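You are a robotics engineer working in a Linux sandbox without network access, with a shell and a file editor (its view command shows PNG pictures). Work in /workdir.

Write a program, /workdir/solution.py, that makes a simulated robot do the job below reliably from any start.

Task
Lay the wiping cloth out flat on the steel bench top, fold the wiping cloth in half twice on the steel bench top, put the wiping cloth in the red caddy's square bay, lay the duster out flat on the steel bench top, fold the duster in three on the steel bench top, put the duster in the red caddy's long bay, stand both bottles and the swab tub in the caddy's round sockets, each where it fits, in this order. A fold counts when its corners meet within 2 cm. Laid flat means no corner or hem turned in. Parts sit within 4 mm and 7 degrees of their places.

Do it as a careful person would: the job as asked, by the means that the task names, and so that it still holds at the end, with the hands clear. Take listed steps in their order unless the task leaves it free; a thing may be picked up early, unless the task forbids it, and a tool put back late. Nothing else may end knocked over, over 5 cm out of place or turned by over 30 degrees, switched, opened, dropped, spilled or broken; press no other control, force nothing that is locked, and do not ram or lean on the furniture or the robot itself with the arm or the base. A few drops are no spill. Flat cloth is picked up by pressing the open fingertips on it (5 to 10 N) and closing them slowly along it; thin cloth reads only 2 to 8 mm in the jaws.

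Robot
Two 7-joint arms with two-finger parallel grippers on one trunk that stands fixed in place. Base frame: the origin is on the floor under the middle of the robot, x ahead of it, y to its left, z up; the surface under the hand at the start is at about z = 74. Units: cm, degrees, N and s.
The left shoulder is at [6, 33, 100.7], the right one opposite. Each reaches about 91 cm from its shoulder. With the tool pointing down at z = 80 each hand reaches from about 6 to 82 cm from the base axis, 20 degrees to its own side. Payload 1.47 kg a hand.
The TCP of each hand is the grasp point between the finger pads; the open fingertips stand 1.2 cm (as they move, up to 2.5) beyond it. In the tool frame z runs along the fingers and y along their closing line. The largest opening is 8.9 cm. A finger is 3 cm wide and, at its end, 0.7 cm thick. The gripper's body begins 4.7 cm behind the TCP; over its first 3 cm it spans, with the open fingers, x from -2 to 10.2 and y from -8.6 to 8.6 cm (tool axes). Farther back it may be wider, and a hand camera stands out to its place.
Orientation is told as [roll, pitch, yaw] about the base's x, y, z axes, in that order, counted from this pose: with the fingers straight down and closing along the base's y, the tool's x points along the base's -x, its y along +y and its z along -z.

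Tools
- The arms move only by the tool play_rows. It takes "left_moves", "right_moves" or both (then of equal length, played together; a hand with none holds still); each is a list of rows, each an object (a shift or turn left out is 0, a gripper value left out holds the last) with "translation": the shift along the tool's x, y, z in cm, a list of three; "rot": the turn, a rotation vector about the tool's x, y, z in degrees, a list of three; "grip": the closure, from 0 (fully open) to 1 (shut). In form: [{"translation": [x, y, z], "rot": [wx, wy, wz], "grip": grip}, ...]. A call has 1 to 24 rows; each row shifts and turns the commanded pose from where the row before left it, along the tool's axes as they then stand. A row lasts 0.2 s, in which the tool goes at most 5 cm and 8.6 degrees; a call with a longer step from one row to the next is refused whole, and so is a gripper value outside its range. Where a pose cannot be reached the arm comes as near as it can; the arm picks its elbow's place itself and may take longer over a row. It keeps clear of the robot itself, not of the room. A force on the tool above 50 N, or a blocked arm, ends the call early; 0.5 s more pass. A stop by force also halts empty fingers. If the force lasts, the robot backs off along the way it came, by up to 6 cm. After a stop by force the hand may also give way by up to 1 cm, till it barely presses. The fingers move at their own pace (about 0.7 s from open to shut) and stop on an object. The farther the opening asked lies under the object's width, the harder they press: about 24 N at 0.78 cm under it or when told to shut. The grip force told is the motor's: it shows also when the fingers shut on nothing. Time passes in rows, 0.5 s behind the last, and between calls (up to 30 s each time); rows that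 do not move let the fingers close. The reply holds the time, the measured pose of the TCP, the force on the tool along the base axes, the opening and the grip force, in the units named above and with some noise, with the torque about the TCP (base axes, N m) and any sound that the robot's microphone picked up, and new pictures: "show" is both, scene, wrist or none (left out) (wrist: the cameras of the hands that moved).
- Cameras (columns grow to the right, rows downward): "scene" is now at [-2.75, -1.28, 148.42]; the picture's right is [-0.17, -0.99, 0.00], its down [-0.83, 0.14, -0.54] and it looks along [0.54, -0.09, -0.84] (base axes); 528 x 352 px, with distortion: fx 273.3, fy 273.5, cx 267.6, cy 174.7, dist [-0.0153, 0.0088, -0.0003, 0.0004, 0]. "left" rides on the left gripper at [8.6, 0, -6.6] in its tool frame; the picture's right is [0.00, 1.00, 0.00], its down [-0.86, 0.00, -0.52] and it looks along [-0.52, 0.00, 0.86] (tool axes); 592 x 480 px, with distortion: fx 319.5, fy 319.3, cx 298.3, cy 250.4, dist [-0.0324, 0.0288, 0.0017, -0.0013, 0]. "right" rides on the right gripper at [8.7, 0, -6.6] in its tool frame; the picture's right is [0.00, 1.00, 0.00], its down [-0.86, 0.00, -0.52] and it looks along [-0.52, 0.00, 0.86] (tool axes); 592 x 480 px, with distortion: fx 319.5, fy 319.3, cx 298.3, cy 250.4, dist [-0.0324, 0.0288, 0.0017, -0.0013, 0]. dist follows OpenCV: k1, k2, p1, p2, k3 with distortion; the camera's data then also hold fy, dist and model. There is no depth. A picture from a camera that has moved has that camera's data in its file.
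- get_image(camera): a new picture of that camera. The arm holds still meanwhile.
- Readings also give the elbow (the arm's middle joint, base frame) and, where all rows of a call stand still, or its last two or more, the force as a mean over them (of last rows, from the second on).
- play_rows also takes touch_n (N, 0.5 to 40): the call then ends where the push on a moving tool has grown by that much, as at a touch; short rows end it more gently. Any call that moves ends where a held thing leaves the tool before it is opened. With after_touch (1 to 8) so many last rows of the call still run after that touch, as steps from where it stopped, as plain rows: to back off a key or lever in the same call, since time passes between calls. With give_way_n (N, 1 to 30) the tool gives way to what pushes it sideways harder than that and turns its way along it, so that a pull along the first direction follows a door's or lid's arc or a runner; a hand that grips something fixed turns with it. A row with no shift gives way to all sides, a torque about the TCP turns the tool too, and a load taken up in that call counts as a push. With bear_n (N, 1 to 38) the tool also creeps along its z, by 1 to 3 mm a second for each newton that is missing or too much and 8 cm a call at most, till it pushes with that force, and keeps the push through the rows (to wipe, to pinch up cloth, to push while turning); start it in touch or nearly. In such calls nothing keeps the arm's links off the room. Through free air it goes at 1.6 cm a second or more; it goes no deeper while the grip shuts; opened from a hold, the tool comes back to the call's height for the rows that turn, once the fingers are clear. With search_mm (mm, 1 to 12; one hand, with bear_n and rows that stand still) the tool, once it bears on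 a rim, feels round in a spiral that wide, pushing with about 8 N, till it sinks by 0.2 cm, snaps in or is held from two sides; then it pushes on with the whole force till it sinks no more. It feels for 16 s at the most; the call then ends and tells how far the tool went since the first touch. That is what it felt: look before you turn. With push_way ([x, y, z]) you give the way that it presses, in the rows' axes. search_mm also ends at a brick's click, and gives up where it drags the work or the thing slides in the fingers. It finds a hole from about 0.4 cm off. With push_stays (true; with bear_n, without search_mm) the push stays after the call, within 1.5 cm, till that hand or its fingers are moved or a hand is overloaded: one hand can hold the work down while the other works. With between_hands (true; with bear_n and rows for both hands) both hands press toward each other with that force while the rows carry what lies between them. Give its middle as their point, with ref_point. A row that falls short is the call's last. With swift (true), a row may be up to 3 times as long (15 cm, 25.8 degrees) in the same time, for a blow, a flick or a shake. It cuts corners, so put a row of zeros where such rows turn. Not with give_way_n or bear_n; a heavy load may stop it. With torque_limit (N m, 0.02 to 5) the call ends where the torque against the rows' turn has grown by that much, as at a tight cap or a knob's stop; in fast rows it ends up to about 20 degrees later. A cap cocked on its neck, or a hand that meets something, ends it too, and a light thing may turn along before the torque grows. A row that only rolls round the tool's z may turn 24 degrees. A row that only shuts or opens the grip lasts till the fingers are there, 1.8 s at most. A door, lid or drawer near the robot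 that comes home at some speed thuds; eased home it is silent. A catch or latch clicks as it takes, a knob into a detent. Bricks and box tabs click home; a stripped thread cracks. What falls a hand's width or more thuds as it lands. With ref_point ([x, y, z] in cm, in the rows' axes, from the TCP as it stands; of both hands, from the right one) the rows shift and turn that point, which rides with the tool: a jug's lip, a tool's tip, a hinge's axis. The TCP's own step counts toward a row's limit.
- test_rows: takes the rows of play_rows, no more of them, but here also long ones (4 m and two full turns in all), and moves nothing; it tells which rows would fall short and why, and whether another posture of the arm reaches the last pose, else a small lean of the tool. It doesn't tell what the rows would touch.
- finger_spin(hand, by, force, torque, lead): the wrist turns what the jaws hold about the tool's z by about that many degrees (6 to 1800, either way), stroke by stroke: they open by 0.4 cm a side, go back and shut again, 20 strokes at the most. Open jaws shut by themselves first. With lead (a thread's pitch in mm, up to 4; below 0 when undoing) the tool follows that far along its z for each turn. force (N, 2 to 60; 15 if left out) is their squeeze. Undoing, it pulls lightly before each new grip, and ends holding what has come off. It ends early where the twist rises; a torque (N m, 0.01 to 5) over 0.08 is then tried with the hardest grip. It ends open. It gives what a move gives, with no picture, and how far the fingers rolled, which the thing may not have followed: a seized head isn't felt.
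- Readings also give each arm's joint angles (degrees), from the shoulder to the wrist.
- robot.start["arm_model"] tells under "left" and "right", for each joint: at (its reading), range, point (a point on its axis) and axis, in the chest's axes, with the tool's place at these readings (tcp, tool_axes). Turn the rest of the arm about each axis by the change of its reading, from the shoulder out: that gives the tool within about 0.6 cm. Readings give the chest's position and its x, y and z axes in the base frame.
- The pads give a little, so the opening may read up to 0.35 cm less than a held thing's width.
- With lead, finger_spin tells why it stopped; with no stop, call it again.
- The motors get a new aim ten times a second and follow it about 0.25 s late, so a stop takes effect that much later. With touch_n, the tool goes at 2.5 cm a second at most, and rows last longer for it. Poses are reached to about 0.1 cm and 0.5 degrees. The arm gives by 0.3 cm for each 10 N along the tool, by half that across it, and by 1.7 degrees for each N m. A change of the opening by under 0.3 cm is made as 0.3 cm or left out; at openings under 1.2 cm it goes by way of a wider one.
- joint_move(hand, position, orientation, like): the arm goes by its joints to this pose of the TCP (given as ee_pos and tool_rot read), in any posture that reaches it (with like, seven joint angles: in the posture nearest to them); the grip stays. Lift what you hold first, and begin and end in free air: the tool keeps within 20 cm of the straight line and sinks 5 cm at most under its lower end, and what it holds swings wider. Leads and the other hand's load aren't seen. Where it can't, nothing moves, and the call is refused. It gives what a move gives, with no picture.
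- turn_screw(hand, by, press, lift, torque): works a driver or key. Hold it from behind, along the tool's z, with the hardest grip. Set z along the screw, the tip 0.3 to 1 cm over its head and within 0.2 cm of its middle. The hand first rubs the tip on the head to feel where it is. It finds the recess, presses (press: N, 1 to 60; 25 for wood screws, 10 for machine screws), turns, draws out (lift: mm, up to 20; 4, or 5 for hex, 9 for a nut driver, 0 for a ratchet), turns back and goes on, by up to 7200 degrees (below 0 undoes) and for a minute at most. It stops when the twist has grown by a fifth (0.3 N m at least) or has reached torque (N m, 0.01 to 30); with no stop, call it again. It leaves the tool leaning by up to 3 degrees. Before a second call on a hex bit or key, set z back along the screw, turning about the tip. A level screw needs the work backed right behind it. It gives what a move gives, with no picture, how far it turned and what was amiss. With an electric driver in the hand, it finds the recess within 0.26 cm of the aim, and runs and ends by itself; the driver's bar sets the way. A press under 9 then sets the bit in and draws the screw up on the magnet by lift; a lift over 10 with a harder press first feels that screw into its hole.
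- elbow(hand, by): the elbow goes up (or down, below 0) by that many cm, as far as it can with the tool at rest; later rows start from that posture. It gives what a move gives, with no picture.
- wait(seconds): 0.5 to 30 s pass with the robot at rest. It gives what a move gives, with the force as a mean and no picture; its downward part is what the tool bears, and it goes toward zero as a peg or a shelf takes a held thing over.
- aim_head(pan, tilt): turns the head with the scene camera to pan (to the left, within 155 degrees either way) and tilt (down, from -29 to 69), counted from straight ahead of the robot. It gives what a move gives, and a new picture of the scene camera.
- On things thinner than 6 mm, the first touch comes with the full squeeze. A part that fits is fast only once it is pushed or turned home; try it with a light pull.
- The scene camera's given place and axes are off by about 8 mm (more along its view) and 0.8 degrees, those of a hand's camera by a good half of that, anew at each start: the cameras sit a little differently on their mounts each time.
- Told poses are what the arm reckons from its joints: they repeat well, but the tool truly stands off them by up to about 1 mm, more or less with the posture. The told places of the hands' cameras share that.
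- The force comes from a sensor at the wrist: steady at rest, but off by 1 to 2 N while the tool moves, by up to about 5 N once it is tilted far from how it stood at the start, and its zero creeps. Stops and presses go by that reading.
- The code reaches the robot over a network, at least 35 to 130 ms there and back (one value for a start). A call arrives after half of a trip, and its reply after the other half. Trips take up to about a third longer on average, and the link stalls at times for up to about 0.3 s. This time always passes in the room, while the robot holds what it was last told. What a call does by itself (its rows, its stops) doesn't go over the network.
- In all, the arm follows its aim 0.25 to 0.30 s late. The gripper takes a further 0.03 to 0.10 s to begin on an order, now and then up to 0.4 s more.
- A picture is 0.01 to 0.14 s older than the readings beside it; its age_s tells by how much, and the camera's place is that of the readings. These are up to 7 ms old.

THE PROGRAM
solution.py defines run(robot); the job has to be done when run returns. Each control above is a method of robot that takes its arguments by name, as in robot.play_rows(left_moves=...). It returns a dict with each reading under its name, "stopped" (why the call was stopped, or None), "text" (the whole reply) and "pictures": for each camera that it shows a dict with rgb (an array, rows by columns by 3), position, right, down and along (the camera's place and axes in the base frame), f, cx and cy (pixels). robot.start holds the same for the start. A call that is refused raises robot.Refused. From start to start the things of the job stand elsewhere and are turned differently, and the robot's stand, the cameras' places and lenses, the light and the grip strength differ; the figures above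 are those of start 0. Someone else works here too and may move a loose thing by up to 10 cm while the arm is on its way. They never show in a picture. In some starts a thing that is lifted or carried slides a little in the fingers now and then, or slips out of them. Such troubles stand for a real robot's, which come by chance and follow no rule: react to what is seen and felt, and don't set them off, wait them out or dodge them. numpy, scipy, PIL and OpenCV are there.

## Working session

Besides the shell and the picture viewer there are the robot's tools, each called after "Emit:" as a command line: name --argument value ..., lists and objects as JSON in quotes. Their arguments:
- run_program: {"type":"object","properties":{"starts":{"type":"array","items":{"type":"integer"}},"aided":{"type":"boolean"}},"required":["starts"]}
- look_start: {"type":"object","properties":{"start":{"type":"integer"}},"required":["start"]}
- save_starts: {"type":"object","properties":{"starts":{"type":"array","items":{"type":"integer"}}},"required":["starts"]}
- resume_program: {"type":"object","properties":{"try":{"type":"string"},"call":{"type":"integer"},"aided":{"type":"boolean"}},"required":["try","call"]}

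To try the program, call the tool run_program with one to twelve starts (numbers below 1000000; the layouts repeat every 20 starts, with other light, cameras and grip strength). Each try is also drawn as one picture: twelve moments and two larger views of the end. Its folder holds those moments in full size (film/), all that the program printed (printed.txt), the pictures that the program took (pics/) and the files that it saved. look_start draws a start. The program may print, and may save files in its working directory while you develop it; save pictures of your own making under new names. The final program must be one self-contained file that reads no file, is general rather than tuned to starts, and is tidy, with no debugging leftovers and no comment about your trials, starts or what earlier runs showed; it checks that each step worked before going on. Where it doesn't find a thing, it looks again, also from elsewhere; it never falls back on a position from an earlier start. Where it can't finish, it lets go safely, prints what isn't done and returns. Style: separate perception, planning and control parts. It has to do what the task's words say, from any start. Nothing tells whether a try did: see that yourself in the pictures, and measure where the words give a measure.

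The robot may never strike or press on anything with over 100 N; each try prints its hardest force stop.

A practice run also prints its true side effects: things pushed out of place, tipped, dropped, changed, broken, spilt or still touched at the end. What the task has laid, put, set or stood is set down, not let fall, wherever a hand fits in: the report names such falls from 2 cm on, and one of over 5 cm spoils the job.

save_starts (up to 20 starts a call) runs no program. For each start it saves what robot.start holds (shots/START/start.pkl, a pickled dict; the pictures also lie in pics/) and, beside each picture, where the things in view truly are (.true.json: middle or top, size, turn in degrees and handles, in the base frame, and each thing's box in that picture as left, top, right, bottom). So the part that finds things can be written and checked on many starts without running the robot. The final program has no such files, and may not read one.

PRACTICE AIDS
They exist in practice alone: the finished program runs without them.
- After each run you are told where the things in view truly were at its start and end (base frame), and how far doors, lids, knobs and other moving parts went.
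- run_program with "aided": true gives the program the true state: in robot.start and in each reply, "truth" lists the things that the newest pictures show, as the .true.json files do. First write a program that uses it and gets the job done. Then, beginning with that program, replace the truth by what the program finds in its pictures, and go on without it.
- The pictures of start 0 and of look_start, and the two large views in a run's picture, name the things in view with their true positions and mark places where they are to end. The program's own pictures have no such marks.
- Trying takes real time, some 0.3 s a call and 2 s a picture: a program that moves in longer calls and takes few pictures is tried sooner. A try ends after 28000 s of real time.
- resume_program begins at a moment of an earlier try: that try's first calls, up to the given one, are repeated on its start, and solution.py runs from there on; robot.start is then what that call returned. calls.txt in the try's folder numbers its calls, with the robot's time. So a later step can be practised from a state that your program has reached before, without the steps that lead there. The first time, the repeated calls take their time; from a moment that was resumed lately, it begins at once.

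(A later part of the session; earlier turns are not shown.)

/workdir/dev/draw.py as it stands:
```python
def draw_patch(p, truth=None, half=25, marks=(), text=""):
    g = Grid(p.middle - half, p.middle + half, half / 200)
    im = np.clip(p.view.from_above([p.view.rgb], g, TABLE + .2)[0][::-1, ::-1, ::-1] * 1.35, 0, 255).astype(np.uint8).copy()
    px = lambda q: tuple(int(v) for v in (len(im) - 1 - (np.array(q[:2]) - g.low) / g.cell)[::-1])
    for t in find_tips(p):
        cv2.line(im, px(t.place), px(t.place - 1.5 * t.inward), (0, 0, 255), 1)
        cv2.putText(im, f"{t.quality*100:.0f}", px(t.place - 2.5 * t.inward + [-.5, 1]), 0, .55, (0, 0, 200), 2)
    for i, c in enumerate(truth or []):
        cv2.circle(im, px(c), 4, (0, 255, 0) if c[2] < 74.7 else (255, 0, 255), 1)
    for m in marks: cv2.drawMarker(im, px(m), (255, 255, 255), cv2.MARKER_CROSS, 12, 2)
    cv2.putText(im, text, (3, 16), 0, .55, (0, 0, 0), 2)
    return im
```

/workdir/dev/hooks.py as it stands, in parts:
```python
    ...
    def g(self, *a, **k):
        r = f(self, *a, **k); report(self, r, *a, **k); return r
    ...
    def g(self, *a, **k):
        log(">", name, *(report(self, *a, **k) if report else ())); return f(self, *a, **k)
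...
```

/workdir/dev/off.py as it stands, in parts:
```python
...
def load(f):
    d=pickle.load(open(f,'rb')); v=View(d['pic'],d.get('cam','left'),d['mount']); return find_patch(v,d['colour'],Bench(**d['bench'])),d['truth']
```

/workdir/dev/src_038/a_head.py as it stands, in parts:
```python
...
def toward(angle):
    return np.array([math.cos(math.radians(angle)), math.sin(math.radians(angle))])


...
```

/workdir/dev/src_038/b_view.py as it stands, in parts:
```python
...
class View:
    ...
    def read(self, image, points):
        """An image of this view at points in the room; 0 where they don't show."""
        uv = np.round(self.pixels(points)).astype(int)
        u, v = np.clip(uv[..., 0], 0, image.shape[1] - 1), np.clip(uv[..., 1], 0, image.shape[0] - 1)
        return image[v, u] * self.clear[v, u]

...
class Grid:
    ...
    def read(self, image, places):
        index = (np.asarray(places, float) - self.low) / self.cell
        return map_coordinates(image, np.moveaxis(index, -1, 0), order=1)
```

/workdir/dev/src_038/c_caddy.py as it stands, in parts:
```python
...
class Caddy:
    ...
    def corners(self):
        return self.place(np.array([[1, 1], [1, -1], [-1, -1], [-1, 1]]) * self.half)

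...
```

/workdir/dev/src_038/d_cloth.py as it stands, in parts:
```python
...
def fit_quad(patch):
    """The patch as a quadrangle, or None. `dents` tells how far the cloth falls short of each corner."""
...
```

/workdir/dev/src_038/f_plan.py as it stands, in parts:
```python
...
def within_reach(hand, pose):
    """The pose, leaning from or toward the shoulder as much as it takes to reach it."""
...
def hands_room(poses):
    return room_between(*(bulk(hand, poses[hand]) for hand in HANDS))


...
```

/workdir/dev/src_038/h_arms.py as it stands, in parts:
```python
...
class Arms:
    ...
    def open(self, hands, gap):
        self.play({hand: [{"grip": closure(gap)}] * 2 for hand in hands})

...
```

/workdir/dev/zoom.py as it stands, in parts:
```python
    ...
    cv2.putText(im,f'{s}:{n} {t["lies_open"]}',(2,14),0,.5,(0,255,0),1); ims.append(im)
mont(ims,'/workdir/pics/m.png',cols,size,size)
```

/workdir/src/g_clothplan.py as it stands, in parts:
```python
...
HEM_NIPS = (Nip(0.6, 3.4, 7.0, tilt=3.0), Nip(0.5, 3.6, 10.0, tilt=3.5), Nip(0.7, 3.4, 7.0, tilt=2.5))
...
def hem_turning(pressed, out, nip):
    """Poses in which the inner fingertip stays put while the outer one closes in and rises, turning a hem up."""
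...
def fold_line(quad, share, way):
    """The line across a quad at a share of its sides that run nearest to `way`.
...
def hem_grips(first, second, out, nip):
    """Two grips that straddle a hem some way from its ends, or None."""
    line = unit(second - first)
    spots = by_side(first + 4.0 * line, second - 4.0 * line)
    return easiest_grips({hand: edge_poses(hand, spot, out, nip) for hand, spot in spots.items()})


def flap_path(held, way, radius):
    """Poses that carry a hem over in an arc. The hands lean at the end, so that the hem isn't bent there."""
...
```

```bash
cd /workdir && ls runs/039_start79/dbg runs/039_start79/pics | head -50; python3 - <<'E'
import cv2,numpy as np,glob
d='runs/039_start79/'
fs=sorted(glob.glob(d+'pics/*.png'))
print(fs)
E
```

```text
runs/039_start79/dbg:
0003.pkl
0003.png
0022.pkl
0022.png
0041.pkl
0041.png
0055.pkl
0055.png
0076.pkl
0076.png
g11.png
g30.png
g48.png
g62.png
h66.png

runs/039_start79/pics:
171_right.json
171_right.png
174_left.json
174_left.png
179_left.json
179_left.png
184_right.json
184_right.png
196_left.json
196_left.png
200_left.json
200_left.png
206_right.json
206_right.png
217_left.json
217_left.png
218_scene.json
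218_scene.png
220_right.json
220_right.png
225_right.json
225_right.png
232_left.json
232_left.png
233_scene.json
233_scene.png
235_right.json
235_right.png
240_right.json
240_right.png
245_scene.json
245_scene.png
['runs/039_start79/pics/171_right.png', 'runs/039_start79/pics/174_left.png', 'runs/039_start79/pics/179_left.png', 'runs/039_start79/pics/184_right.png', 'runs/039_start79/pics/196_left.png', 'runs/039_start79/pics/200_left.png', 'runs/039_start79/pics/206_right.png', 'runs/039_start79/pics/217_left.png', 'runs/039_start79/pics/218_scene.png', 'runs/039_start79/pics/220_right.png', 'runs/039_start79/pics/225_right.png', 'runs/039_start79/pics/232_left.png', 'runs/039_start79/pics/233_scene.png', 'runs/039_start79/pics/235_right.png', 'runs/039_start79/pics/240_right.png', 'runs/039_start79/pics/245_scene.png', 'runs/039_start79/pics/246_scene.png', 'runs/039_start79/pics/254_right.png']
```

View /workdir/runs/039_start79/film.png

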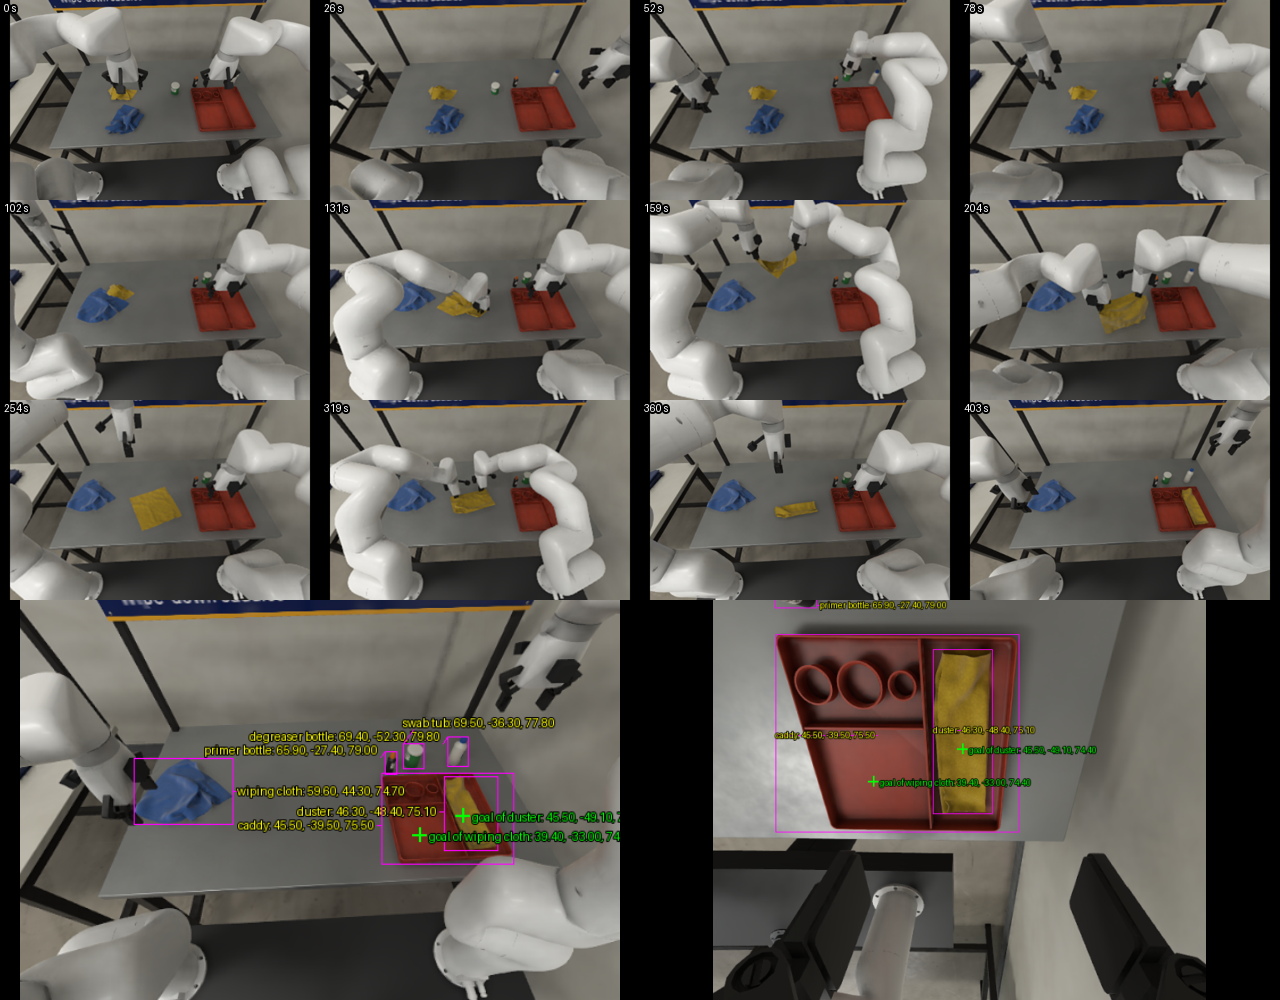

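```bash
cd /workdir && cat > dev/mm.py <<'E'
import sys,cv2,numpy as np
# usage: mm.py cols width files...
cols,w=int(sys.argv[1]),int(sys.argv[2]); ims=[]
for f in sys.argv[3:]:
    crop=None
    if '@' in f: f,c=f.split('@'); crop=list(map(int,c.split(',')))
    im=cv2.imread(f)
    if crop: im=im[crop[1]:crop[3],crop[0]:crop[2]]
    s=w/max(im.shape[1],im.shape[0]/0.8); im=cv2.resize(im,None,fx=s,fy=s,interpolation=cv2.INTER_CUBIC)
    c=np.zeros((int(w*.8)+1,w+1,3),np.uint8); c[:im.shape[0],:im.shape[1]]=im
    cv2.putText(c,f.split('start')[-1].replace('/dbg/',' ').replace('/pics/',' '),(3,12),0,.4,(255,255,255),1); ims.append(c)
while len(ims)%cols: ims.append(np.zeros_like(ims[0]))
cv2.imwrite('pics/m.png',np.vstack([np.hstack(ims[i:i+cols]) for i in range(0,len(ims),cols)]))
E
d=runs/039_start79; python3 dev/mm.py 3 460 $d/dbg/g11.png $d/pics/196_left.png@100,50,500,370 $d/dbg/g30.png $d/pics/217_left.png@100,50,500,370 $d/dbg/g48.png $d/pics/232_left.png@100,50,500,370 $d/dbg/g62.png $d/dbg/h66.png $d/pics/254_right.png@100,0,500,370
```

```text
(no output)
```

View /workdir/pics/m.png

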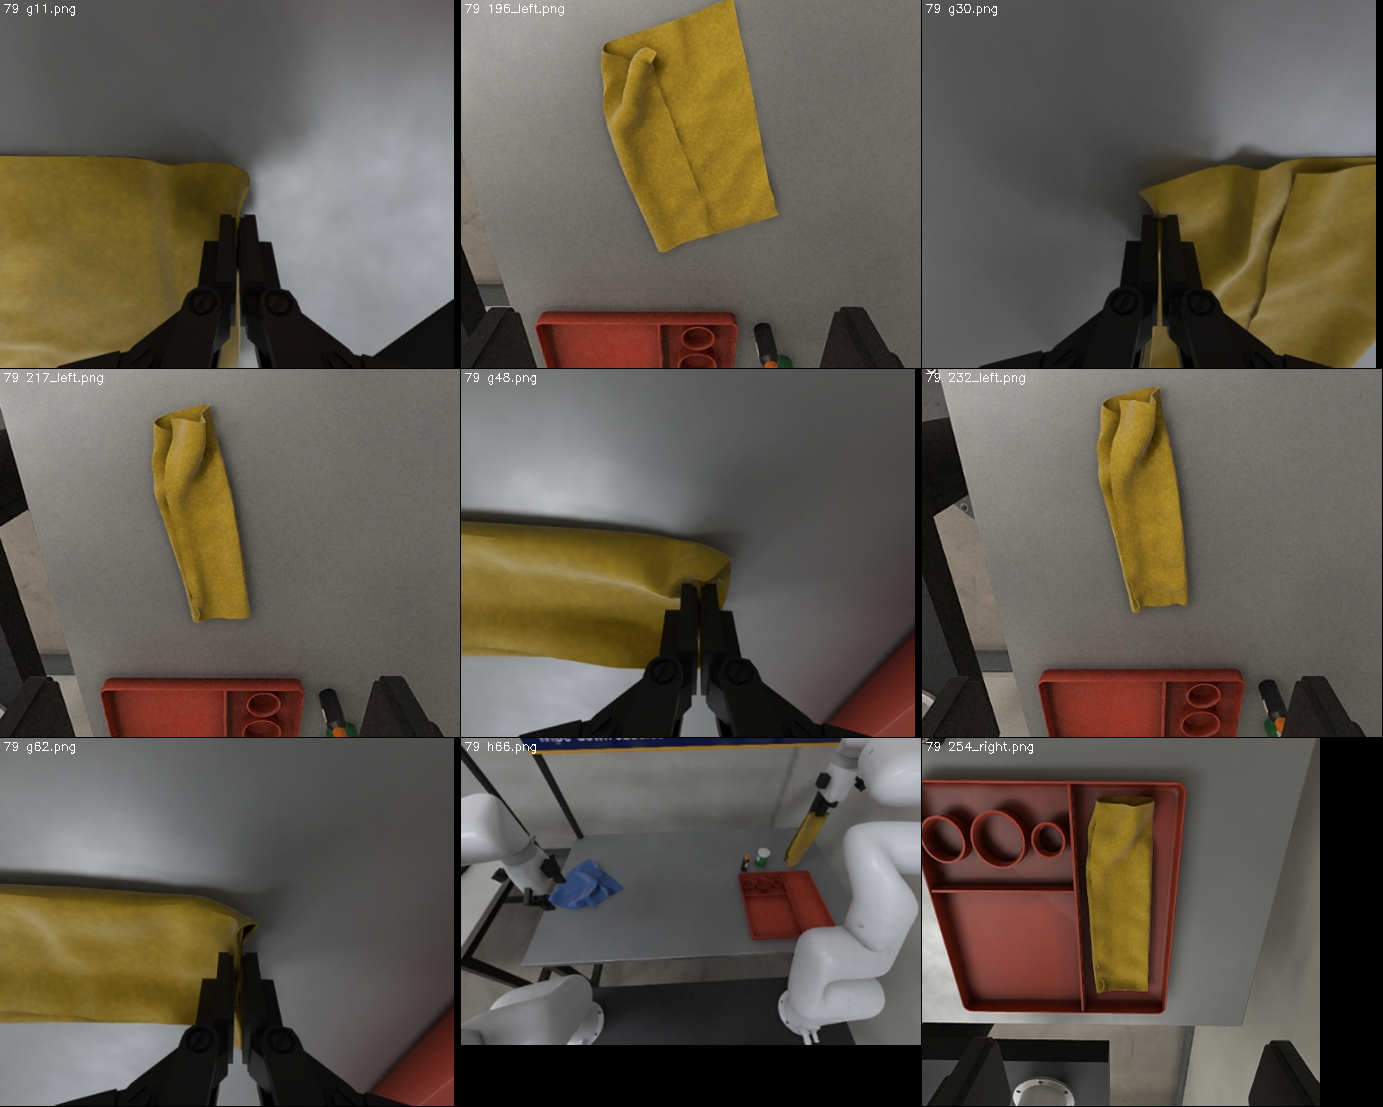

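```bash
cd /workdir && cat dev/off.py | head -40; sed -n 170,220p runs/039_start79/calls.txt | cut -c1-200
```

```text
import sys,pickle,numpy as np,cv2,time,json,glob
sys.path.insert(0,'/workdir/dev'); from mont import mont
exec(''.join(open(f).read() for f in sorted(glob.glob('/workdir/src/*.py'))))
exec(open('/workdir/dev/draw.py').read())
np.set_printoptions(precision=1,suppress=True,linewidth=200)
def load(f):
    d=pickle.load(open(f,'rb')); v=View(d['pic'],d.get('cam','left'),d['mount']); return find_patch(v,d['colour'],Bench(**d['bench'])),d['truth']
170 320.5 s get_image
171 325.5 s play_rows
172 326.7 s play_rows
173 328.1 s play_rows
174 330.2 s play_rows
175 331.2 s play_rows
176 333.2 s play_rows
177 337.1 s joint_move
178 340.0 s joint_move
179 340.9 s play_rows
180 341.0 s get_image
181 341.2 s get_image
182 344.1 s play_rows
183 344.2 s get_image
184 345.4 s play_rows
185 347.2 s play_rows
186 350.4 s play_rows
187 351.7 s play_rows
188 351.7 s get_image
189 353.3 s play_rows
190 354.7 s play_rows
191 355.6 s play_rows
192 357.1 s joint_move
193 359.9 s play_rows
194 359.9 s get_image
195 360.1 s get_image
196 363.7 s play_rows
197 363.7 s get_image
198 365.1 s play_rows
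199 366.9 s play_rows
200 370.1 s play_rows
201 370.9 s play_rows
202 370.9 s get_image
203 376.2 s play_rows
204 381.5 s play_rows
205 384.1 s play_rows
206 384.2 s get_image
207 384.2 s get_image
208 389.7 s play_rows
209 393.8 s play_rows
210 395.8 s play_rows
211 397.2 s play_rows
212 398.2 s play_rows
213 400.9 s joint_move
214 403.1 s play_rows
215 403.1 s get_image
```

```bash
cd /workdir && cat > /tmp/a.py <<'E'
exec(open('/workdir/dev/off.py').read())
for f,out,share,short in (('0003',toward(200),2/3,.7),('0022',toward(20),1,.3)):
    p,t=load(f'runs/039_start79/dbg/{f}.pkl'); q=fit_quad(p)
    print(q.corners.tolist(), t['own_corners'])
    nip=HEM_NIPS[0]
    a,b,out,length=fold_line(q,1.0,out); g=hem_grips(a,b,out,nip)
    for h,P in g.items(): print(h,P, within_reach(h,P).lean)
    held={h:hem_turning(P,out,nip)[-1] for h,P in g.items()}
    for w in flap_path(held,-out,(share*length-short)/2-2.3): print({h:(P.tip,within_reach(h,P).lean) for h,P in w.items()},hands_room(w))
p,t=load('runs/039_start79/dbg/0041.pkl');print(fit_quad(p).corners.tolist(), t['own_corners'])
E
python3 /tmp/a.py
```

```text
[[32.3355478915886, 9.45316090377457], [41.22853000864772, -15.495153105979565], [65.84534171797719, -6.129554602738117], [56.973094984966686, 19.14026535069592]] [[56.7, 19.3, 74.1], [66.0, -5.5, 74.4], [41.1, -14.6, 74.7], [32.5, 9.7, 74.1]]
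left Pose(tip=array([34.2,  5.9, 74. ]), yaw=111.147600542692, lean=array([2.8, 1.1]), gap=3.4) [2.8 1.1]
right Pose(tip=array([ 40.4, -11.5,  74. ]), yaw=111.14760054269198, lean=array([2.8, 1.1]), gap=3.4) [2.8 1.1]
{'left': (array([37.2,  7. , 77.7]), array([0., 0.])), 'right': (array([ 43.4, -10.4,  77.7]), array([0., 0.]))} 2.146367090511194
{'left': (array([38.6,  7.6, 79.6]), array([0., 0.])), 'right': (array([44.8, -9.8, 79.6]), array([0., 0.]))} 2.146367090511194
{'left': (array([40.2,  8.2, 80.5]), array([0., 0.])), 'right': (array([46.4, -9.2, 80.5]), array([0., 0.]))} 2.146367090511194
{'left': (array([41.4,  8.7, 80.8]), array([-4.7, -1.8])), 'right': (array([47.6, -8.7, 80.8]), array([-4.7, -1.8]))} 2.1295556424491204
{'left': (array([42.9,  9.3, 80.7]), array([-9.3, -3.6])), 'right': (array([49.1, -8.2, 80.7]), array([-9.3, -3.6]))} 2.1128460582401276
{'left': (array([44.3,  9.8, 80.2]), array([-14. ,  -5.4])), 'right': (array([50.5, -7.6, 80.2]), array([-14. ,  -5.4]))} 2.0963662813222514
{'left': (array([45.5, 10.2, 79.3]), array([-18.7,  -7.2])), 'right': (array([51.7, -7.2, 79.3]), array([-18.7,  -7.2]))} 2.0802430833918377
{'left': (array([46.4, 10.6, 78.1]), array([-23.3,  -9. ])), 'right': (array([52.6, -6.8, 78.1]), array([-23.3,  -9. ]))} 2.0646010624570126
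{'left': (array([47. , 10.8, 76.8]), array([-28. , -10.8])), 'right': (array([53.2, -6.6, 76.8]), array([-28. , -10.8]))} 2.049561640228439
{'left': (array([47.2, 10.9, 75.3]), array([-28. , -10.8])), 'right': (array([53.4, -6.5, 75.3]), array([-28. , -10.8]))} 2.049561640228439
[[41.83808607476334, 14.22771525463838], [48.72998472291159, -11.93082409614834], [65.37426250908376, -6.127621474532641], [58.22374024843614, 19.106833426027]] [[57.9, 19.3, 74.1], [65.7, -5.6, 74.3], [57.2, -8.3, 74.4], [50.2, 14.3, 76.2]]
left Pose(tip=array([58.7, 15.1, 74. ]), yaw=107.92189956414097, lean=array([-2.9, -0.9]), gap=3.4) [-2.9 -0.9]
right Pose(tip=array([63.7, -2.5, 74. ]), yaw=107.92189956414097, lean=array([-2.9, -0.9]), gap=3.4) [-2.9 -0.9]
{'left': (array([55.7, 14.1, 77.7]), array([0., 0.])), 'right': (array([60.7, -3.4, 77.7]), array([0., 0.]))} 1.9142312443586542
{'left': (array([54.2, 13.6, 79.7]), array([0., 0.])), 'right': (array([59.2, -3.9, 79.7]), array([0., 0.]))} 1.9142312443586542
{'left': (array([52.6, 13.1, 80.6]), array([0., 0.])), 'right': (array([57.6, -4.4, 80.6]), array([0., 0.]))} 1.9142312443586542
{'left': (array([51.3, 12.7, 80.8]), array([4.8, 1.5])), 'right': (array([56.3, -4.9, 80.8]), array([4.8, 1.5]))} 1.9374722742497026
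{'left': (array([49.8, 12.2, 80.7]), array([9.5, 3.1])), 'right': (array([54.8, -5.4, 80.7]), array([9.5, 3.1]))} 1.9604858606220903
{'left': (array([48.4, 11.7, 80.2]), array([14.3,  4.6])), 'right': (array([53.3, -5.8, 80.2]), array([14.3,  4.6]))} 1.9830989060457158
{'left': (array([47.1, 11.3, 79.4]), array([19. ,  6.2])), 'right': (array([52.1, -6.2, 79.4]), array([19. ,  6.2]))} 2.0051424163238556
{'left': (array([46.2, 11. , 78.2]), array([23.8,  7.7])), 'right': (array([51.2, -6.5, 78.2]), array([23.8,  7.7]))} 2.0264526830643517
{'left': (array([45.6, 10.8, 76.8]), array([28.5,  9.2])), 'right': (array([50.6, -6.7, 76.8]), array([28.5,  9.2]))} 2.046872399670465
{'left': (array([45.4, 10.8, 75.3]), array([28.5,  9.2])), 'right': (array([50.4, -6.8, 75.3]), array([28.5,  9.2]))} 2.046872399670465
[[39.49791463788445, 12.22968907740524], [44.876666286238866, -12.412470164108171], [53.15202962080147, -12.133326550754775], [47.91835639770554, 15.868425616970603]] [[43.5, 13.9, 75.0], [45.4, -10.9, 76.7], [52.2, -10.8, 74.5], [46.8, 13.5, 76.0]]
```

```bash
cd /workdir && python3 dev/flow.py 038 76,77,78,79,80,81,82,83,84,85,86,87 | cut -c1-150 | head -330
```

```text
== 76  {searched deg Sighting(foot=array([77.6, -3.4]), way=None) {'}>33:0.36
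  push -> 43: 9.2 0.3 1.3 2.0 u5.4
  push -> 53: 9.3 0.3 0.6 2.1 u5.0
  push -> 63: 9.2 0.3 0.5 2.3 u5.0 >66:0.21 push>76:0.35 SPR>96:0.39 SPR>117:0.65 SPR>137:0.40
  SPR -> 160: 0.8^2.4 1.0 0.7^0.6 0.6 u2.7
  0h1p {! stopped in row 3 (left hand): the held thing left the tool} -> 171: 0.5^0.3 0.8 0.7^0.6 0.3 u1.5
  3p2h -> 184: 0.2 0.9 0.8^0.4 0.6 u1.6
  FLIP -> 205: 0.6^0.3 0.4^0.6 1.3 1.9^1.5 u2.2
  3C2C -> 217: 0.5^0.3 0.4^0.6 1.1 1.1^0.4 u1.3
  0C1C -> 231: 0.6 1.6 1.0 1.0^0.4 u1.6
  1C2C -> 240: 0.5 2.2^0.6 0.8 0.9^0.5 u2.0
  FLIP -> 262: 0.2 1.5 0.4^0.9 2.4^1.4 u1.8
  0C3C -> 276: 0.8^0.3 1.6 0.5^0.9 2.3^0.4 u2.0
  1C2C -> 288: 0.7^0.3 1.2 0.5^0.3 2.1^0.4 u1.8
  0p3C -> 302: 0.3^0.3 1.2 0.5^0.4 2.4^0.7 u2.0
  FLIP -> 324: 2.8^2.5 1.2^1.0 0.7 5.1 u5.2
  0h3h {! stopped in row 3 (right hand): the held thing left the too} -> 335: 0.7 1.3^1.0 0.7 2.5^1.2 u1.9
  3C2C -> 350: 0.6 1.1^0.9 3.7 1.6^0.8 u2.4
  1C2C -> 364: 0.5 2.0 0.7 1.3^0.8 u1.9
  0C1C -> 378: 0.2 3.9 0.7 1.3^0.8 u2.9
  FLIP -> 400: 4.3^2.4 2.0^1.4 0.4^0.4 3.6^1.1 u4.2
  0h3h {! stopped in row 3 (left hand): the held thing left the tool} -> 413: 0.7 1.8^1.3 0.4^0.4 2.1^0.4 u1.7
  1C2C -> 422: 0.7 0.8^0.4 1.3 2.1^0.3 u1.8
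  3C2C -> 431: 0.7 0.7^0.4 1.6 3.5 u2.4
  FLIP -> 454: 0.9^0.5 1.3 1.1^0.8 2.7^1.1 u2.4
  3C2h -> 466: 0.8^0.5 1.5 0.9^0.6 0.9^0.8 u1.5
  0C1C -> 480: 0.9^0.3 2.3 0.8^0.6 0.8^0.9 u2.4
  1p2C -> 489: 0.8^0.3 1.0 0.7^0.4 0.6^0.9 u1.3
  0p3p -> 502: 0.2^0.3 0.8 0.8^0.4 0.8^0.9 u1.0
  1C2p -> 511: 0.3^0.3 2.0 0.1^0.5 0.7^1.0 u2.0
  FLIP -> 533: 0.3 1.4^1.2 5.1^0.9 3.8^1.3 u5.0
  3h2h -> 546: 0.3 1.5^1.2 2.1^1.3 3.1^1.4 u2.9
  3h2h -> 559: 0.4 1.5^1.2 0.6 2.7 u1.6
  0C1C -> 568: 0.5 2.1^0.8 0.5 2.7 u1.8
  FLIP -> 584: 0.5 1.9^0.8 1.1 2.3 u2.0
  2C1C -> 593: 0.4 0.7^0.8 1.6 2.3 u2.4
  3C0C -> 607: 0.4^0.3 0.5^0.8 1.4 3.5 u2.7
  3p0p -> 620: 0.1 0.5^0.8 1.4 2.4 u2.2 END t=1338
== 77  transfer deg {felt 1.08 over the lowest 4.16}>38:0.35 push>48:0.84 push>59:0.84 >62:0.24 push>72:0.41 push>83:0.42 SPR>103:0.59
  SPR -> 122: 0.1 0.9 4.5 1.8 u3.2
  2h3p -> 133: 0.2 1.0 3.7 1.5 u2.8
  1p2h -> 146: 0.1 0.9 3.4 1.4 u2.8
  FLIP -> 167: 0.8^1.2 1.6^1.6 0.7^0.3 1.6^0.9 u1.5
  1C0C -> 181: 0.5^0.8 0.6^0.8 0.6^0.3 1.4^0.9 u0.7
  2C3C -> 193: 0.5^0.7 0.5^0.9 0.3 1.0^0.7 u0.6
   -> 196r: 0.3^0.7 0.9^0.9 0.2 0.8^0.7 u0.7
  FLAT t=401 <1.04,0.23>>213:0.33
  JUDGE 0.58 len 25.4 26.6 across [6.6 8. ] along [-1.1 0.1] lay_in_bay <0.33>>233:0.35
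  JUDGE 1.19 len 25.4 25.1 across [6.7 6.5] along [-0.9 -1.2] END t=480
== 78  transfer pri {felt 1.20 over the lowest 2.97}>41:0.31 push>51:0.41 push>61:0.42 >64:0.35 SPR>82:0.40
  SPR -> 102: 0.3^0.5 0.6 2.0^0.5 0.9 u1.6
  3p2p -> 114: 0.2^0.5 0.5 0.5 0.5 u0.6
   -> 117r: 0.3^0.5 0.3 0.4 0.4 u0.5
  FLIP -> 138: 0.5 1.3^1.5 2.0 1.4 u1.7
  0h1h -> 151: 0.4^0.3 1.3^1.4 2.0 1.5 u1.8
  3h2h -> 163: 0.6^0.3 1.2^1.4 1.4 1.0 u1.6
  3h2h -> 175: 0.4^0.3 1.1^1.4 1.4 1.0 u1.6
  FLIP -> 196: 0.4 0.7 1.1^0.5 3.3^0.3 u3.7
  3h2h {! stopped in row 3 (left hand): the held thing left the tool} -> 208: 0.2 0.9 1.4^1.8 1.3^1.9 u1.3
  0C1h -> 221: 0.2 1.0 1.3^1.9 1.2^1.8 u1.5
  0p1h -> 233: 0.5 1.1 1.2^1.9 1.2^1.8 u1.5
  FLAT t=515 <0.24,0.27>>251:0.52
  JUDGE 1.62 pairs [1.9 4.5 27.8 29.7 30.7 27. ] <0.39>>274:0.28
  JUDGE 2.65 pairs [3.4 4.6 2.5 0.8 4.1 3.9] {RAISE Setback the corners of the wiping cloth don't meet}>276:0.28 SPR>298:0.64
  SPR -> 319: 0.2^0.7 1.7^1.7 6.2^1.2 4.4^2.2 u5.2
  2h3h {! stopped in row 3 (right hand): the held thing left the too} -> 330: 0.2^0.6 1.9^1.7 0.7^1.8 1.0 u1.7
  1p2h -> 343: 0.4^0.7 0.7^1.1 0.1 0.6 u0.8
   -> 346r: 0.5^0.7 0.7^1.1 0.3 0.5 u0.8
  FLAT t=775 <0.24,0.24>>364:0.52
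  JUDGE 0.64 pairs [29.2 29.1 1.4 1. 29.2 29.1] <0.69>>387:0.26
  JUDGE 1.17 pairs [2.8 1. 1.6 1.2 2.4 1.6] lay_in_bay>409:0.25
  JUDGE 0.65 pairs [2.1 0.6 1.3 1.7 1.1 1.9] END t=923
== 79  transfer swa {felt 1.28 over the lowest 5.48} transfer deg {felt 1.23 over the lowest 4.16}>50:0.34 push>60:0.66 push>70:0.64 >73:0.23 push>85:
  SPR -> 123: 0.9 2.0 0.9^0.7 0.4 u1.6
  0p1p -> 136: 0.3 0.6^0.4 0.9^0.7 0.3 u0.5
   -> 139r: 0.2 0.5^0.4 0.8^0.7 0.4 u0.6
  FLAT t=260 <0.24,0.24>>155:0.31
  JUDGE 1.62 len 25.7 24.8 across [3.5 8.4] along [-0.2 -1.1] lay_in_bay <0.29>>176:0.45
  JUDGE 8.03 len 22.9 24.8 across [4.3 7. ] along [1.9 4.1] {RAISE Setback the corners of the duster don't meet}>178:0.45 fetch {felt 0.31 over the lo
  SPR -> 264: 1.2 1.6^1.1 0.8^1.3 5.3 u3.0
  0p3p -> 275: 0.2 1.6^1.1 0.7^1.3 5.3 u2.8
  1p2p -> 288: 0.1 0.4^1.1 0.5^0.7 5.3 u2.8 FLIP>309:0.84
  SPR -> 330: 0.8^1.2 4.8^1.4 2.1^2.4 4.0^2.6 u4.5
  2h1h {! stopped in row 3 (right hand): the held thing left the too} -> 341: 1.0^1.2 0.2^0.9 0.6 4.0^2.6 u2.5
  3p0C -> 355: 1.2^0.6 0.2^0.9 0.5 1.2^2.5 u1.4
  3C0C -> 369: 1.1^0.6 0.1^0.9 0.6 0.9 u1.4
  FLAT t=761 <0.77,0.24>>385:0.35
  JUDGE 1.33 len 25.5 23.9 across [11.2 8.4] along [0.2 -1.4] lay_in_bay <0.29>>405:0.36
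  JUDGE 1.65 len 18.3 24.2 across [10.9 4. ] along [0.7 6.7] END t=834
== 80  >26:0.33 push>36:0.56 push>46:0.56 >49:0.27 push>59:0.53 SPR>76:0.46
  SPR -> 99: 1.4 0.4 1.0^0.3 9.3^0.7 u4.3
  0p3h -> 112: 0.5 0.4 1.2^0.3 9.5^0.5 u4.1
  2p3h -> 123: 0.8 0.2 0.7^0.3 9.7^0.6 u4.2
  FLIP -> 146: 0.1^0.5 1.6^1.5 0.9 5.7 u3.9
  3h2C -> 155: 0.3^0.5 1.6^1.5 0.4 5.7 u2.8
  0C3h -> 169: 0.4^0.5 1.6^1.5 0.4 5.6 u2.7
  1C2p -> 181: 0.3^0.5 0.4^0.8 0.5 5.6 u2.7
  FLIP -> 203: 0.3 2.0^0.6 0.5 2.8^3.0 u2.0
  1C2C -> 217: 0.3 2.2 0.8 2.7^3.0 u2.2
  0C3C -> 231: 1.6 2.1 0.6 0.6^1.8 u2.3
  1p0C -> 245: 0.7 0.6 0.5 0.4^1.8 u0.9
  1p2p -> 258: 0.8 0.7 0.3 0.6^1.7 u1.2
  0C3p -> 272: 0.5 0.5 0.3 0.6^1.0 u1.1
  1p0p -> 285: 0.5 0.4 0.3 0.5^1.0 u0.6
   -> 288r: 0.3 0.6 0.4 0.4^1.0 u0.7
  FLAT t=580 <0.99,0.24>>305:0.34
  JUDGE 0.53 len 25.4 26.3 across [8.4 7. ] along [-0.5 0.5] lay_in_bay <0.29>>327:0.42
  JUDGE 10.00 len 24.8 21.4 across [6.9 3.6] along [3.4 -0.1] {RAISE Setback the corners of the duster don't meet}>329:0.41 fetch {felt 0.27 over the 
  SPR -> 526: 1.3^1.1 1.8^1.2 0.3 5.2 u3.3
  0p3h -> 538: 1.1^1.1 1.6^1.2 0.4 5.0^0.5 u3.4
  1p2p -> 551: 1.0^1.0 0.6^1.0 0.8 4.9^0.5 u3.5 END t=1167
== 81  >26:0.35
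  push -> 36: 2.0 0.6 1.0^0.3 1.8 u6.0
  push -> 46: 2.2 0.6 1.1 1.4 u6.2 >49:0.21 push>59:0.35 SPR>79:0.56
  SPR -> 98: 0.5 3.9 0.9^1.1 1.9 u2.6
  0p3p -> 106: 0.2 3.8 0.9^1.0 0.5 u2.2
  1p2p -> 119: 0.2 4.5 0.6^0.8 0.4 u2.9
  FLIP -> 139: 0.1^0.4 3.5^2.4 0.2 1.3^1.6 u2.1
  1C2C -> 153: 0.1^0.4 0.6^0.6 1.0 1.2^1.6 u1.3
  0C3C -> 167: 0.4^0.3 0.7^0.8 1.1 0.5^1.0 u1.4
  1p2C -> 181: 0.5^0.3 0.5^0.9 1.0 0.6^1.0 u1.2
  0p3p -> 194: 0.3^0.3 0.5^1.0 1.0 0.2^0.9 u1.0
  1p2C -> 209: 0.4^0.4 0.4^1.0 1.1 0.3^0.8 u1.2
  1p2C -> 224: 0.4^0.4 0.1^0.9 1.2 0.3^0.7 u1.0
   -> 227r: 0.5^0.4 0.4^0.9 1.1 0.3^0.7 u1.0
  FLAT t=452 <0.28,0.24>>245:0.34
  JUDGE 0.97 len 25.6 26.5 across [7.1 7.2] along [-0.6 0.3] lay_in_bay <0.32>>265:0.56
  JUDGE 9.65 len 26.3 24.6 across [5. 4.4] along [-2.2 -3.9] {RAISE Setback the corners of the duster don't meet}>267:0.55 fetch {felt 0.28 over the l
  SPR -> 348: 0.1 1.8^2.1 1.0^1.4 1.5^1.8 u1.2
  2p3p -> 362: 0.1 1.5^1.9 0.2^0.8 0.5^1.1 u0.8
  1p0p -> 370: 0.4 1.1^1.4 0.1^0.8 0.4^1.1 u1.0
  3p0p -> 378: 0.4 1.0^1.4 0.1^0.8 0.2^1.1 u0.5
   -> 381r: 0.5 1.2^1.4 0.2^0.8 0.4^1.1 u0.8
  FLAT t=778 <0.24,0.28>>397:0.35
  JUDGE 0.71 len 25.9 24.8 across [7.8 9.1] along [1.2 0.1] lay_in_bay <0.36>>417:0.33
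  JUDGE 0.71 len 21.8 25.4 across [0.7 4.9] along [-0.2 3.4] END t=859
== 82  >27:0.37 push>37:0.73
  push -> 47: 7.5 1.5 1.9^0.6 2.7 u7.4 END t=78
== 83  transfer deg {felt 4.33 over the lowest 3.92} {felt 4.32 over the lowest 3.92} {felt 4.34 over the lowest 3.92} {felt 4.33 over the lowest 3.92
  push -> 104: 6.6 0.3 0.3 2.0 u5.3 >107:0.23 push>117:0.35 SPR>137:0.41
  SPR -> 156: 0.6^0.7 2.8 3.1 1.1 u3.8
  1h2h -> 169: 0.6^0.7 2.5 2.6 1.1 u3.3
  0h3h -> 182: 0.5 2.6 2.6 0.7 u2.6
  0h3h -> 195: 0.4 2.5 2.7 0.9 u2.5
  FLIP -> 216: 0.5^0.5 3.7^0.3 3.3^0.7 1.1^1.4 u4.4
  1h2h {! stopped in row 3 (left hand): the held thing left the tool} -> 229: 0.6^0.5 0.4 0.2 0.9^1.4 u0.6
  0C3C -> 243: 1.1^0.4 0.4 0.3 1.9^0.8 u1.5
  0C3C -> 257: 0.9^0.4 0.4 0.2 1.9^0.8 u1.7
  FLIP -> 278: 0.7 2.7^1.0 3.8^1.9 1.1^0.6 u3.4
  1h2h {! stopped in row 3 (left hand): the held thing left the tool} -> 291: 0.5 1.2^0.5 0.7^0.7 1.1^0.6 u1.0
  0C3C -> 303: 0.8 1.2^0.5 0.6^0.7 0.8^0.4 u1.4
  1C0C -> 317: 1.2 0.5 0.5^0.7 0.8^0.4 u1.3
  2C3p -> 326: 1.2 0.5 1.2^0.5 0.1^0.5 u1.1
  0C3p -> 338: 0.5 0.4^0.3 1.1^0.4 0.4^0.5 u1.2
  2p3p -> 349: 0.5 0.3 0.5^0.4 0.2^0.5 u0.5
   -> 352r: 0.3 0.4 0.5^0.4 0.2^0.5 u0.5
  FLAT t=673 <0.3,1.0>>369:0.35
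  JUDGE 1.35 len 25.1 26.2 across [8.4 8.9] along [-0.6 0.5] lay_in_bay <0.33>>389:0.36
  JUDGE 3.19 len 24.3 24.0 across [6. 8.2] along [2.5 2.2] {RAISE Setback the corners of the duster don't meet}>391:0.36 fetch {felt 0.33 over the low
  SPR -> 478: 1.9 0.9 0.4^0.9 2.9^1.8 u3.1
  3p2h -> 491: 1.5 0.4 0.1^0.4 1.8 u1.8
  0p3C -> 505: 1.4 0.4 0.1^0.5 1.4 u1.7
  FLIP -> 527: 1.2^1.4 2.7^1.9 0.5^0.3 1.4^0.9 u2.0
  1C0C -> 541: 0.7^1.0 0.9^0.8 0.4^0.3 1.4^0.9 u1.4
  2C3C -> 555: 0.7^1.0 1.2^1.0 0.6 0.7^0.7 u1.4
  1C2p -> 569: 0.9^1.0 1.1^1.0 0.2 0.6^0.7 u1.3
  0p3p -> 582: 0.4^1.1 1.1^1.0 0.2 0.4^0.8 u0.9
   -> 585r: 0.3^1.1 1.2^1.0 0.2 0.4^0.8 u0.9
  FLAT t=1177 <1.0,1.0>>603:0.36
  JUDGE 0.84 len 25.2 25.9 across [8.1 9.1] along [0.1 0.8] END t=1229
== 84  {searched pri Sighting(foot=array([77.8, -24.4]), way=None) {}>30:0.20 push>40:0.25 >43:0.34
  SPR -> 64: 0.3 0.3 2.6 1.4 u1.7
  3p2p -> 76: 0.3 0.1 0.7^0.3 0.6 u0.7
   -> 79r: 0.2 0.2 0.4^0.3 0.7 u0.7
  FLIP -> 99: 1.6^0.5 1.5^1.9 0.4^1.0 0.4^0.9 u1.3
  0C1C -> 112: 0.8 1.5^0.7 0.3^0.8 0.4^1.0 u1.0
  3C2C -> 125: 0.8 1.4^0.7 0.2^0.6 0.9^0.6 u1.0
  0p1C -> 138: 0.2 1.6^0.7 0.2^0.6 0.7^0.7 u1.1
  1C2p -> 151: 0.1 1.8 0.5^0.6 0.6^0.8 u1.9 FLIP>172:0.87
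  SPR -> 193: 1.6^1.1 1.2^0.3 0.5^0.6 0.8 u1.4
  1C0C -> 206: 0.6^0.6 2.1^0.4 0.5^0.6 0.6 u2.1
  2C1C -> 219: 0.7^0.7 2.4 1.0^0.4 0.4 u2.4
  2C3C -> 232: 0.6^0.6 2.3 3.5 0.8 u3.6
  FLIP -> 254: 0.3 3.1^1.7 0.7^0.6 0.5^0.4 u2.1
  2C1C -> 267: 0.3 0.7^0.3 1.2 0.6 u1.1
  3C0C -> 280: 0.5 0.6^0.4 1.1 1.9 u1.8
  2C3C -> 293: 0.3 0.4^0.6 0.9 2.2 u2.1
  FLIP -> 315: 0.6^0.9 1.3^0.5 0.5 1.1^0.4 u1.2
  1C2C -> 328: 0.4^0.9 1.6^0.4 3.6 1.1^0.4 u2.2
  2C3C -> 341: 0.4^0.9 1.4^0.4 0.3 1.3 u1.4
  1C0C -> 354: 0.8^0.5 1.4^0.5 0.3 0.9 u1.3
  FLAT t=798 <0.25,0.25>>371:0.52
  JUDGE 0.67 pairs [1.2 0.8 28.9 28.4 29.3 28.1] <0.4>>395:0.26
  JUDGE 0.80 pairs [1.3 1. 0.5 1.6 0.9 1.1] lay_in_bay>417:0.25
  JUDGE 0.54 pairs [1.4 1.1 0.3 2. 0.9 1.5] END t=934
== 85  transfer deg {felt 4.24 over the lowest 4.0} {felt 4.29 over the lowest 4.0} {felt 4.27 over the lowest 4.0} {felt 4.27 over the lowest 4.0} {f
  push -> 97: 8.1 1.8 0.4 1.5 u8.3
  push -> 107: 8.1 2.1 1.5 1.3 u8.1 >110:0.24 push>120:0.36 SPR>141:0.44
  SPR -> 162: 0.9^0.8 3.3^0.7 4.7 0.3 u5.2
  1h2h -> 173: 0.6^0.8 2.7^0.7 4.8 0.4 u5.1
  1h2h -> 184: 0.7^0.8 2.3^0.7 4.7 0.5 u5.1
  FLIP -> 206: 0.6^1.7 3.2^1.0 0.4 2.2^0.3 u3.5
  0h3h {! stopped in row 3 (right hand): the held thing left the too} -> 219: 0.8^0.4 3.1^1.0 0.5 2.5^1.8 u1.8
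  1C2C -> 228: 0.7^0.4 1.2^0.9 1.0 2.5^1.8 u1.9
  0C3C -> 242: 1.0^0.5 1.2^1.0 1.0 2.1^0.9 u2.0
  FLIP -> 263: 1.1 3.3^1.5 1.1^2.2 1.6^0.6 u4.2
  1h2h {! stopped in row 3 (left hand): the held thing left the tool} -> 274: 1.0 1.4^1.0 0.9 1.5^0.6 u1.7
  0C3C -> 288: 0.3 1.4^1.0 0.7 1.1 u1.6
  1C2C -> 302: 0.5 1.1 1.0^0.3 0.6 u1.5
  FLAT t=600 <0.28,1.01>>319:0.37
  JUDGE 2.50 len 25.9 25.9 across [8.9 9.1] along [0.7 0.7] lay_in_bay <0.25>>334:0.38
  JUDGE 2.10 len 25.5 25.6 across [9.2 9.2] along [0.6 0.7] {NOT IN BAY [9.3 48.1]} lay_in_bay <0.28>>355:0.46
  JUDGE 10.00 len 25.3 21.4 across [2.6 3.1] along [7.3 3.2] {RAISE Setback the corners of the duster don't meet}>357:0.46 fetch {felt 0.28 over the l
  SPR -> 460: 11.2 2.3 0.5^0.7 3.1 u10.0
  SPR -> 480: 0.4 1.4^0.8 0.6^1.0 1.4 u1.5
  2p3p -> 493: 0.3 1.5^0.8 0.2^0.8 1.1^0.3 u1.5
  1p0p -> 504: 0.1 0.6 0.1^0.7 1.0^0.3 u1.0
  3C0p -> 513: 0.5 0.6 0.1^0.7 2.4 u2.7
  FLIP -> 534: 0.9^1.1 2.1^1.0 0.2 2.1^1.1 u1.4 END t=1136
== 86  transfer swa {felt 1.15 over the lowest 5.49}>39:0.34 push {MOVED}>46:0.34
  push -> 55: 7.5 1.9 3.4 2.7 u6.9
  push {MOVED} -> 62: 7.4 1.6 3.6 2.9 u6.9
  push -> 71: 6.8 0.7 0.5 1.6 u5.0 >74:0.21 push {MOVED}>81:0.21 push>90:0.38 {MOVED}>99:0.38 SPR>116:0.74 {MOVED}>126:0.73
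  SPR -> 145: 0.2 1.3 1.5^1.2 0.6 u1.1
  {MOVED} -> 155: 0.2 1.4 1.5^1.2 0.7 u1.2
  1p2p -> 167: 0.3 0.6 1.3^0.9 0.7 u0.7
   -> 170r: 0.1 0.5 1.1^0.9 0.4 u0.9
  0p3p -> 182: 0.2 0.6 1.2^0.8 0.7 u0.8
   -> 185r: 0.4 0.6 1.1^0.8 0.7 u1.0
  2p3p -> 194: 0.3 0.7 0.9^0.7 0.3 u0.6
   -> 197r: 0.6 0.6 0.7^0.7 0.4 u0.6
  FLAT t=400 <0.24,0.24>>213:0.36
  JUDGE 1.01 len 26.4 26.7 across [8.5 8.1] along [0.4 0.7] lay_in_bay <0.27>>234:0.38
  JUDGE 3.10 len 26.1 21.4 across [2.1 0.7] along [6.8 2.1] {RAISE Setback the corners of the duster don't meet}>236:0.38 fetch {felt 0.12 over the lo
  SPR -> 334: 2.5^0.7 5.9 0.7^0.8 2.1 u3.4
  1h0h {! stopped in row 3 (right hand): the held thing left the too} -> 347: 0.6^1.3 7.1 0.5^0.7 1.9 u5.5
  1h2p -> 360: 0.5^1.3 6.0 0.9^0.7 1.7 u3.3
  2p3p -> 371: 0.7^1.3 6.0 0.6^0.3 1.6 u3.8
  {MOVED} -> 380: 0.7^1.3 5.9 0.6^0.3 1.6 u4.0
  1h2p -> 392: 0.7^1.4 5.5 0.7^0.5 1.5^0.3 u2.8
  0p3p -> 405: 1.2^0.9 5.7 0.7^0.5 1.6 u2.9
  {MOVED} -> 413: 1.2^0.9 5.7 0.7^0.5 1.6 u3.2
  0p1h -> 423: 1.1^0.9 6.0 0.6^0.5 1.5^0.6 u3.6
  1h2p -> 436: 1.1^0.9 5.5 0.7^0.5 1.5^0.5 u2.6
  0C3p -> 448: 1.5^0.4 5.5 0.6^0.5 1.6^0.3 u2.9
  {MOVED} -> 456: 1.5^0.4 5.6 0.6^0.5 1.6^0.3 u2.6
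  0p1h -> 466: 1.1^0.6 5.9 0.7^0.5 1.4^0.6 u3.1
  1h2p -> 479: 1.0^0.6 4.9 0.8^0.5 1.4^0.5 u2.6
  0C3p -> 491: 2.4^1.2 4.9 0.7^0.5 1.6 u3.1
  {MOVED} -> 499: 2.3^1.2 5.0 0.7^0.5 1.6 u3.1
  1h0p -> 511: 0.5^1.0 3.3 0.7^0.5 1.4^0.5 u1.4
  2p3p -> 519: 0.5^1.0 2.5 0.6^0.4 1.5^0.3 u1.8
  {MOVED} -> 527: 0.5^1.0 2.5 0.6^0.4 1.5^0.3 u1.8
  1h2p -> 539: 0.6^1.0 1.8 0.7^0.5 1.4^0.4 u1.3
  0p3p -> 550: 1.4^0.9 1.4 0.5^0.4 1.8 u2.1
  {MOVED} -> 560: 1.5^0.9 1.4 0.5^0.4 1.8 u2.1
  0p3p -> 570: 1.1^0.9 1.3 0.5^0.4 1.4^0.4 u1.3
  2p3C -> 579: 0.9^0.9 1.4 0.2^0.4 2.8 u2.8
  {MOVED} -> 589: 0.9^0.9 1.4 0.3^0.4 2.9 u2.8
  2p3p -> 596: 1.0^0.9 1.4 0.8^0.4 1.9 u1.8
  1h2p -> 609: 0.8^0.9 1.6 0.3^0.4 1.9 u1.6
  {MOVED} -> 619: 0.8^0.9 1.5 0.3^0.4 1.9 u1.7
  2p3p -> 626: 0.8^0.9 1.4 0.7^0.3 1.9 u1.7
  1p2p -> 639: 0.8^0.9 0.9 0.2^0.5 1.8 u1.8 END t=1429
== 87  transfer pri {felt 1.16 over the lowest 2.96}>39:0.22 push>49:0.28 >52:0.36
  SPR -> 72: 0.2^0.6 0.4 2.9 1.8 u2.0
  3p2p -> 84: 0.0^0.5 0.4 2.1 0.7 u0.8
  2p1p -> 94: 0.1^0.6 0.2 0.5 0.6 u0.6
   -> 97r: 0.2^0.6 0.1 0.6 0.6 u0.5
  FLIP -> 118: 0.5 0.9^1.1 0.5^1.4 0.6^0.8 u0.6
  0C1C -> 131: 1.0 1.3^0.3 0.5^1.4 0.6^0.8 u1.4
  3C2C -> 142: 1.0 1.3^0.3 0.6^1.1 0.8^0.7 u1.4
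  0C1C -> 155: 0.7 1.4 0.5^1.1 0.7^0.7 u1.4
  FLAT t=326 <0.23,0.23>>172:0.51
  JUDGE 0.68 pairs [1.2 1.4 28.8 29.2 29.7 28.3] <0.42>>196:0.26
  JUDGE 0.82 pairs [0.9 2.3 2.5 0.9 1.6 2.1] lay_in_bay>219:0.25
  JUDGE 0.57 pairs [1.4 1.3 1.4 1.2 0.9 1.8] END t=467
```

```bash
cd /workdir && grep -n -i -E "untuck|unroll|roll_out|tuck" dev/*.py dev/src_0*/*.py | grep -v "^dev/src_03[4-8]" | cut -c1-190 | head -40; head -c 1500 dev/e16.py; ls NOTES* notes* 2>/dev/null
```

```text
dev/src_031/g_clothplan.py:14:    """A square cloth. One that is `limp` tucks a pinched corner under. `lip` takes it when it is folded."""
dev/src_031/g_clothplan.py:87:    With `flip` the cloth comes to lie on its other face, so that what was tucked under shows on top."""
dev/src_032/g_clothplan.py:89:    With `flip` the cloth comes to lie on its other face, so that what was tucked under shows on top."""
dev/src_032/h_arms.py:202:        and tuck under, and then take out the slack."""
def run(robot):
    b = Bot(robot); N = "wiping cloth"; w = 4.5; L = 29.6
    C = b.corners(N)
    b.call("joint_move", hand="right", position=[45, -25, 100], orientation=[0, 0, -90], like=[10, 0, 0, 120, 0, 60, -60])
    b.call("joint_move", hand="left", position=[50, 25, 100], orientation=[0, 0, -90], like=[10, 0, 0, 120, 0, 60, 100])
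    A = C[0] + L / 2 * unit(C[3] - C[0]); B = C[1] + L / 2 * unit(C[2] - C[1]); G = (L - w) / 2
    mid_fold(b, N, (A + B) / 2, heading(A - B), 12.2, G, 20, np.array([45., 14]), toward(110), inward=True)
    b.go(left=Pose(at([50, 12], 102), 180, gap=8.9), right=Pose(at([40, -25], 100), 180, gap=8.9)); b.look("left", N, "fold 1")
    log("CALL", b.n)
    C = b.corners(N); e = C[0] - C[1] + C[3] - C[2]; s = wrap(heading(e) + 90, 100, 180); mid = C.mean(0) + 7.3 * toward(s)
    run_pairs(b, [pair(mid, 92, s, 12, 12, gap=4.5)])
    mid_fold(b, N, mid, s, 4.8, G, 90, np.array([40., 5]), toward(180), force=13, layers=2, lean=12)
    b.go(left=Pose(at([45, 35], 100), 180, gap=8.9), right=Pose(at([50, 5], 95), 180, gap=8.9)); b.look("right", N, "fold 2")
    log("CALL", b.n)
```

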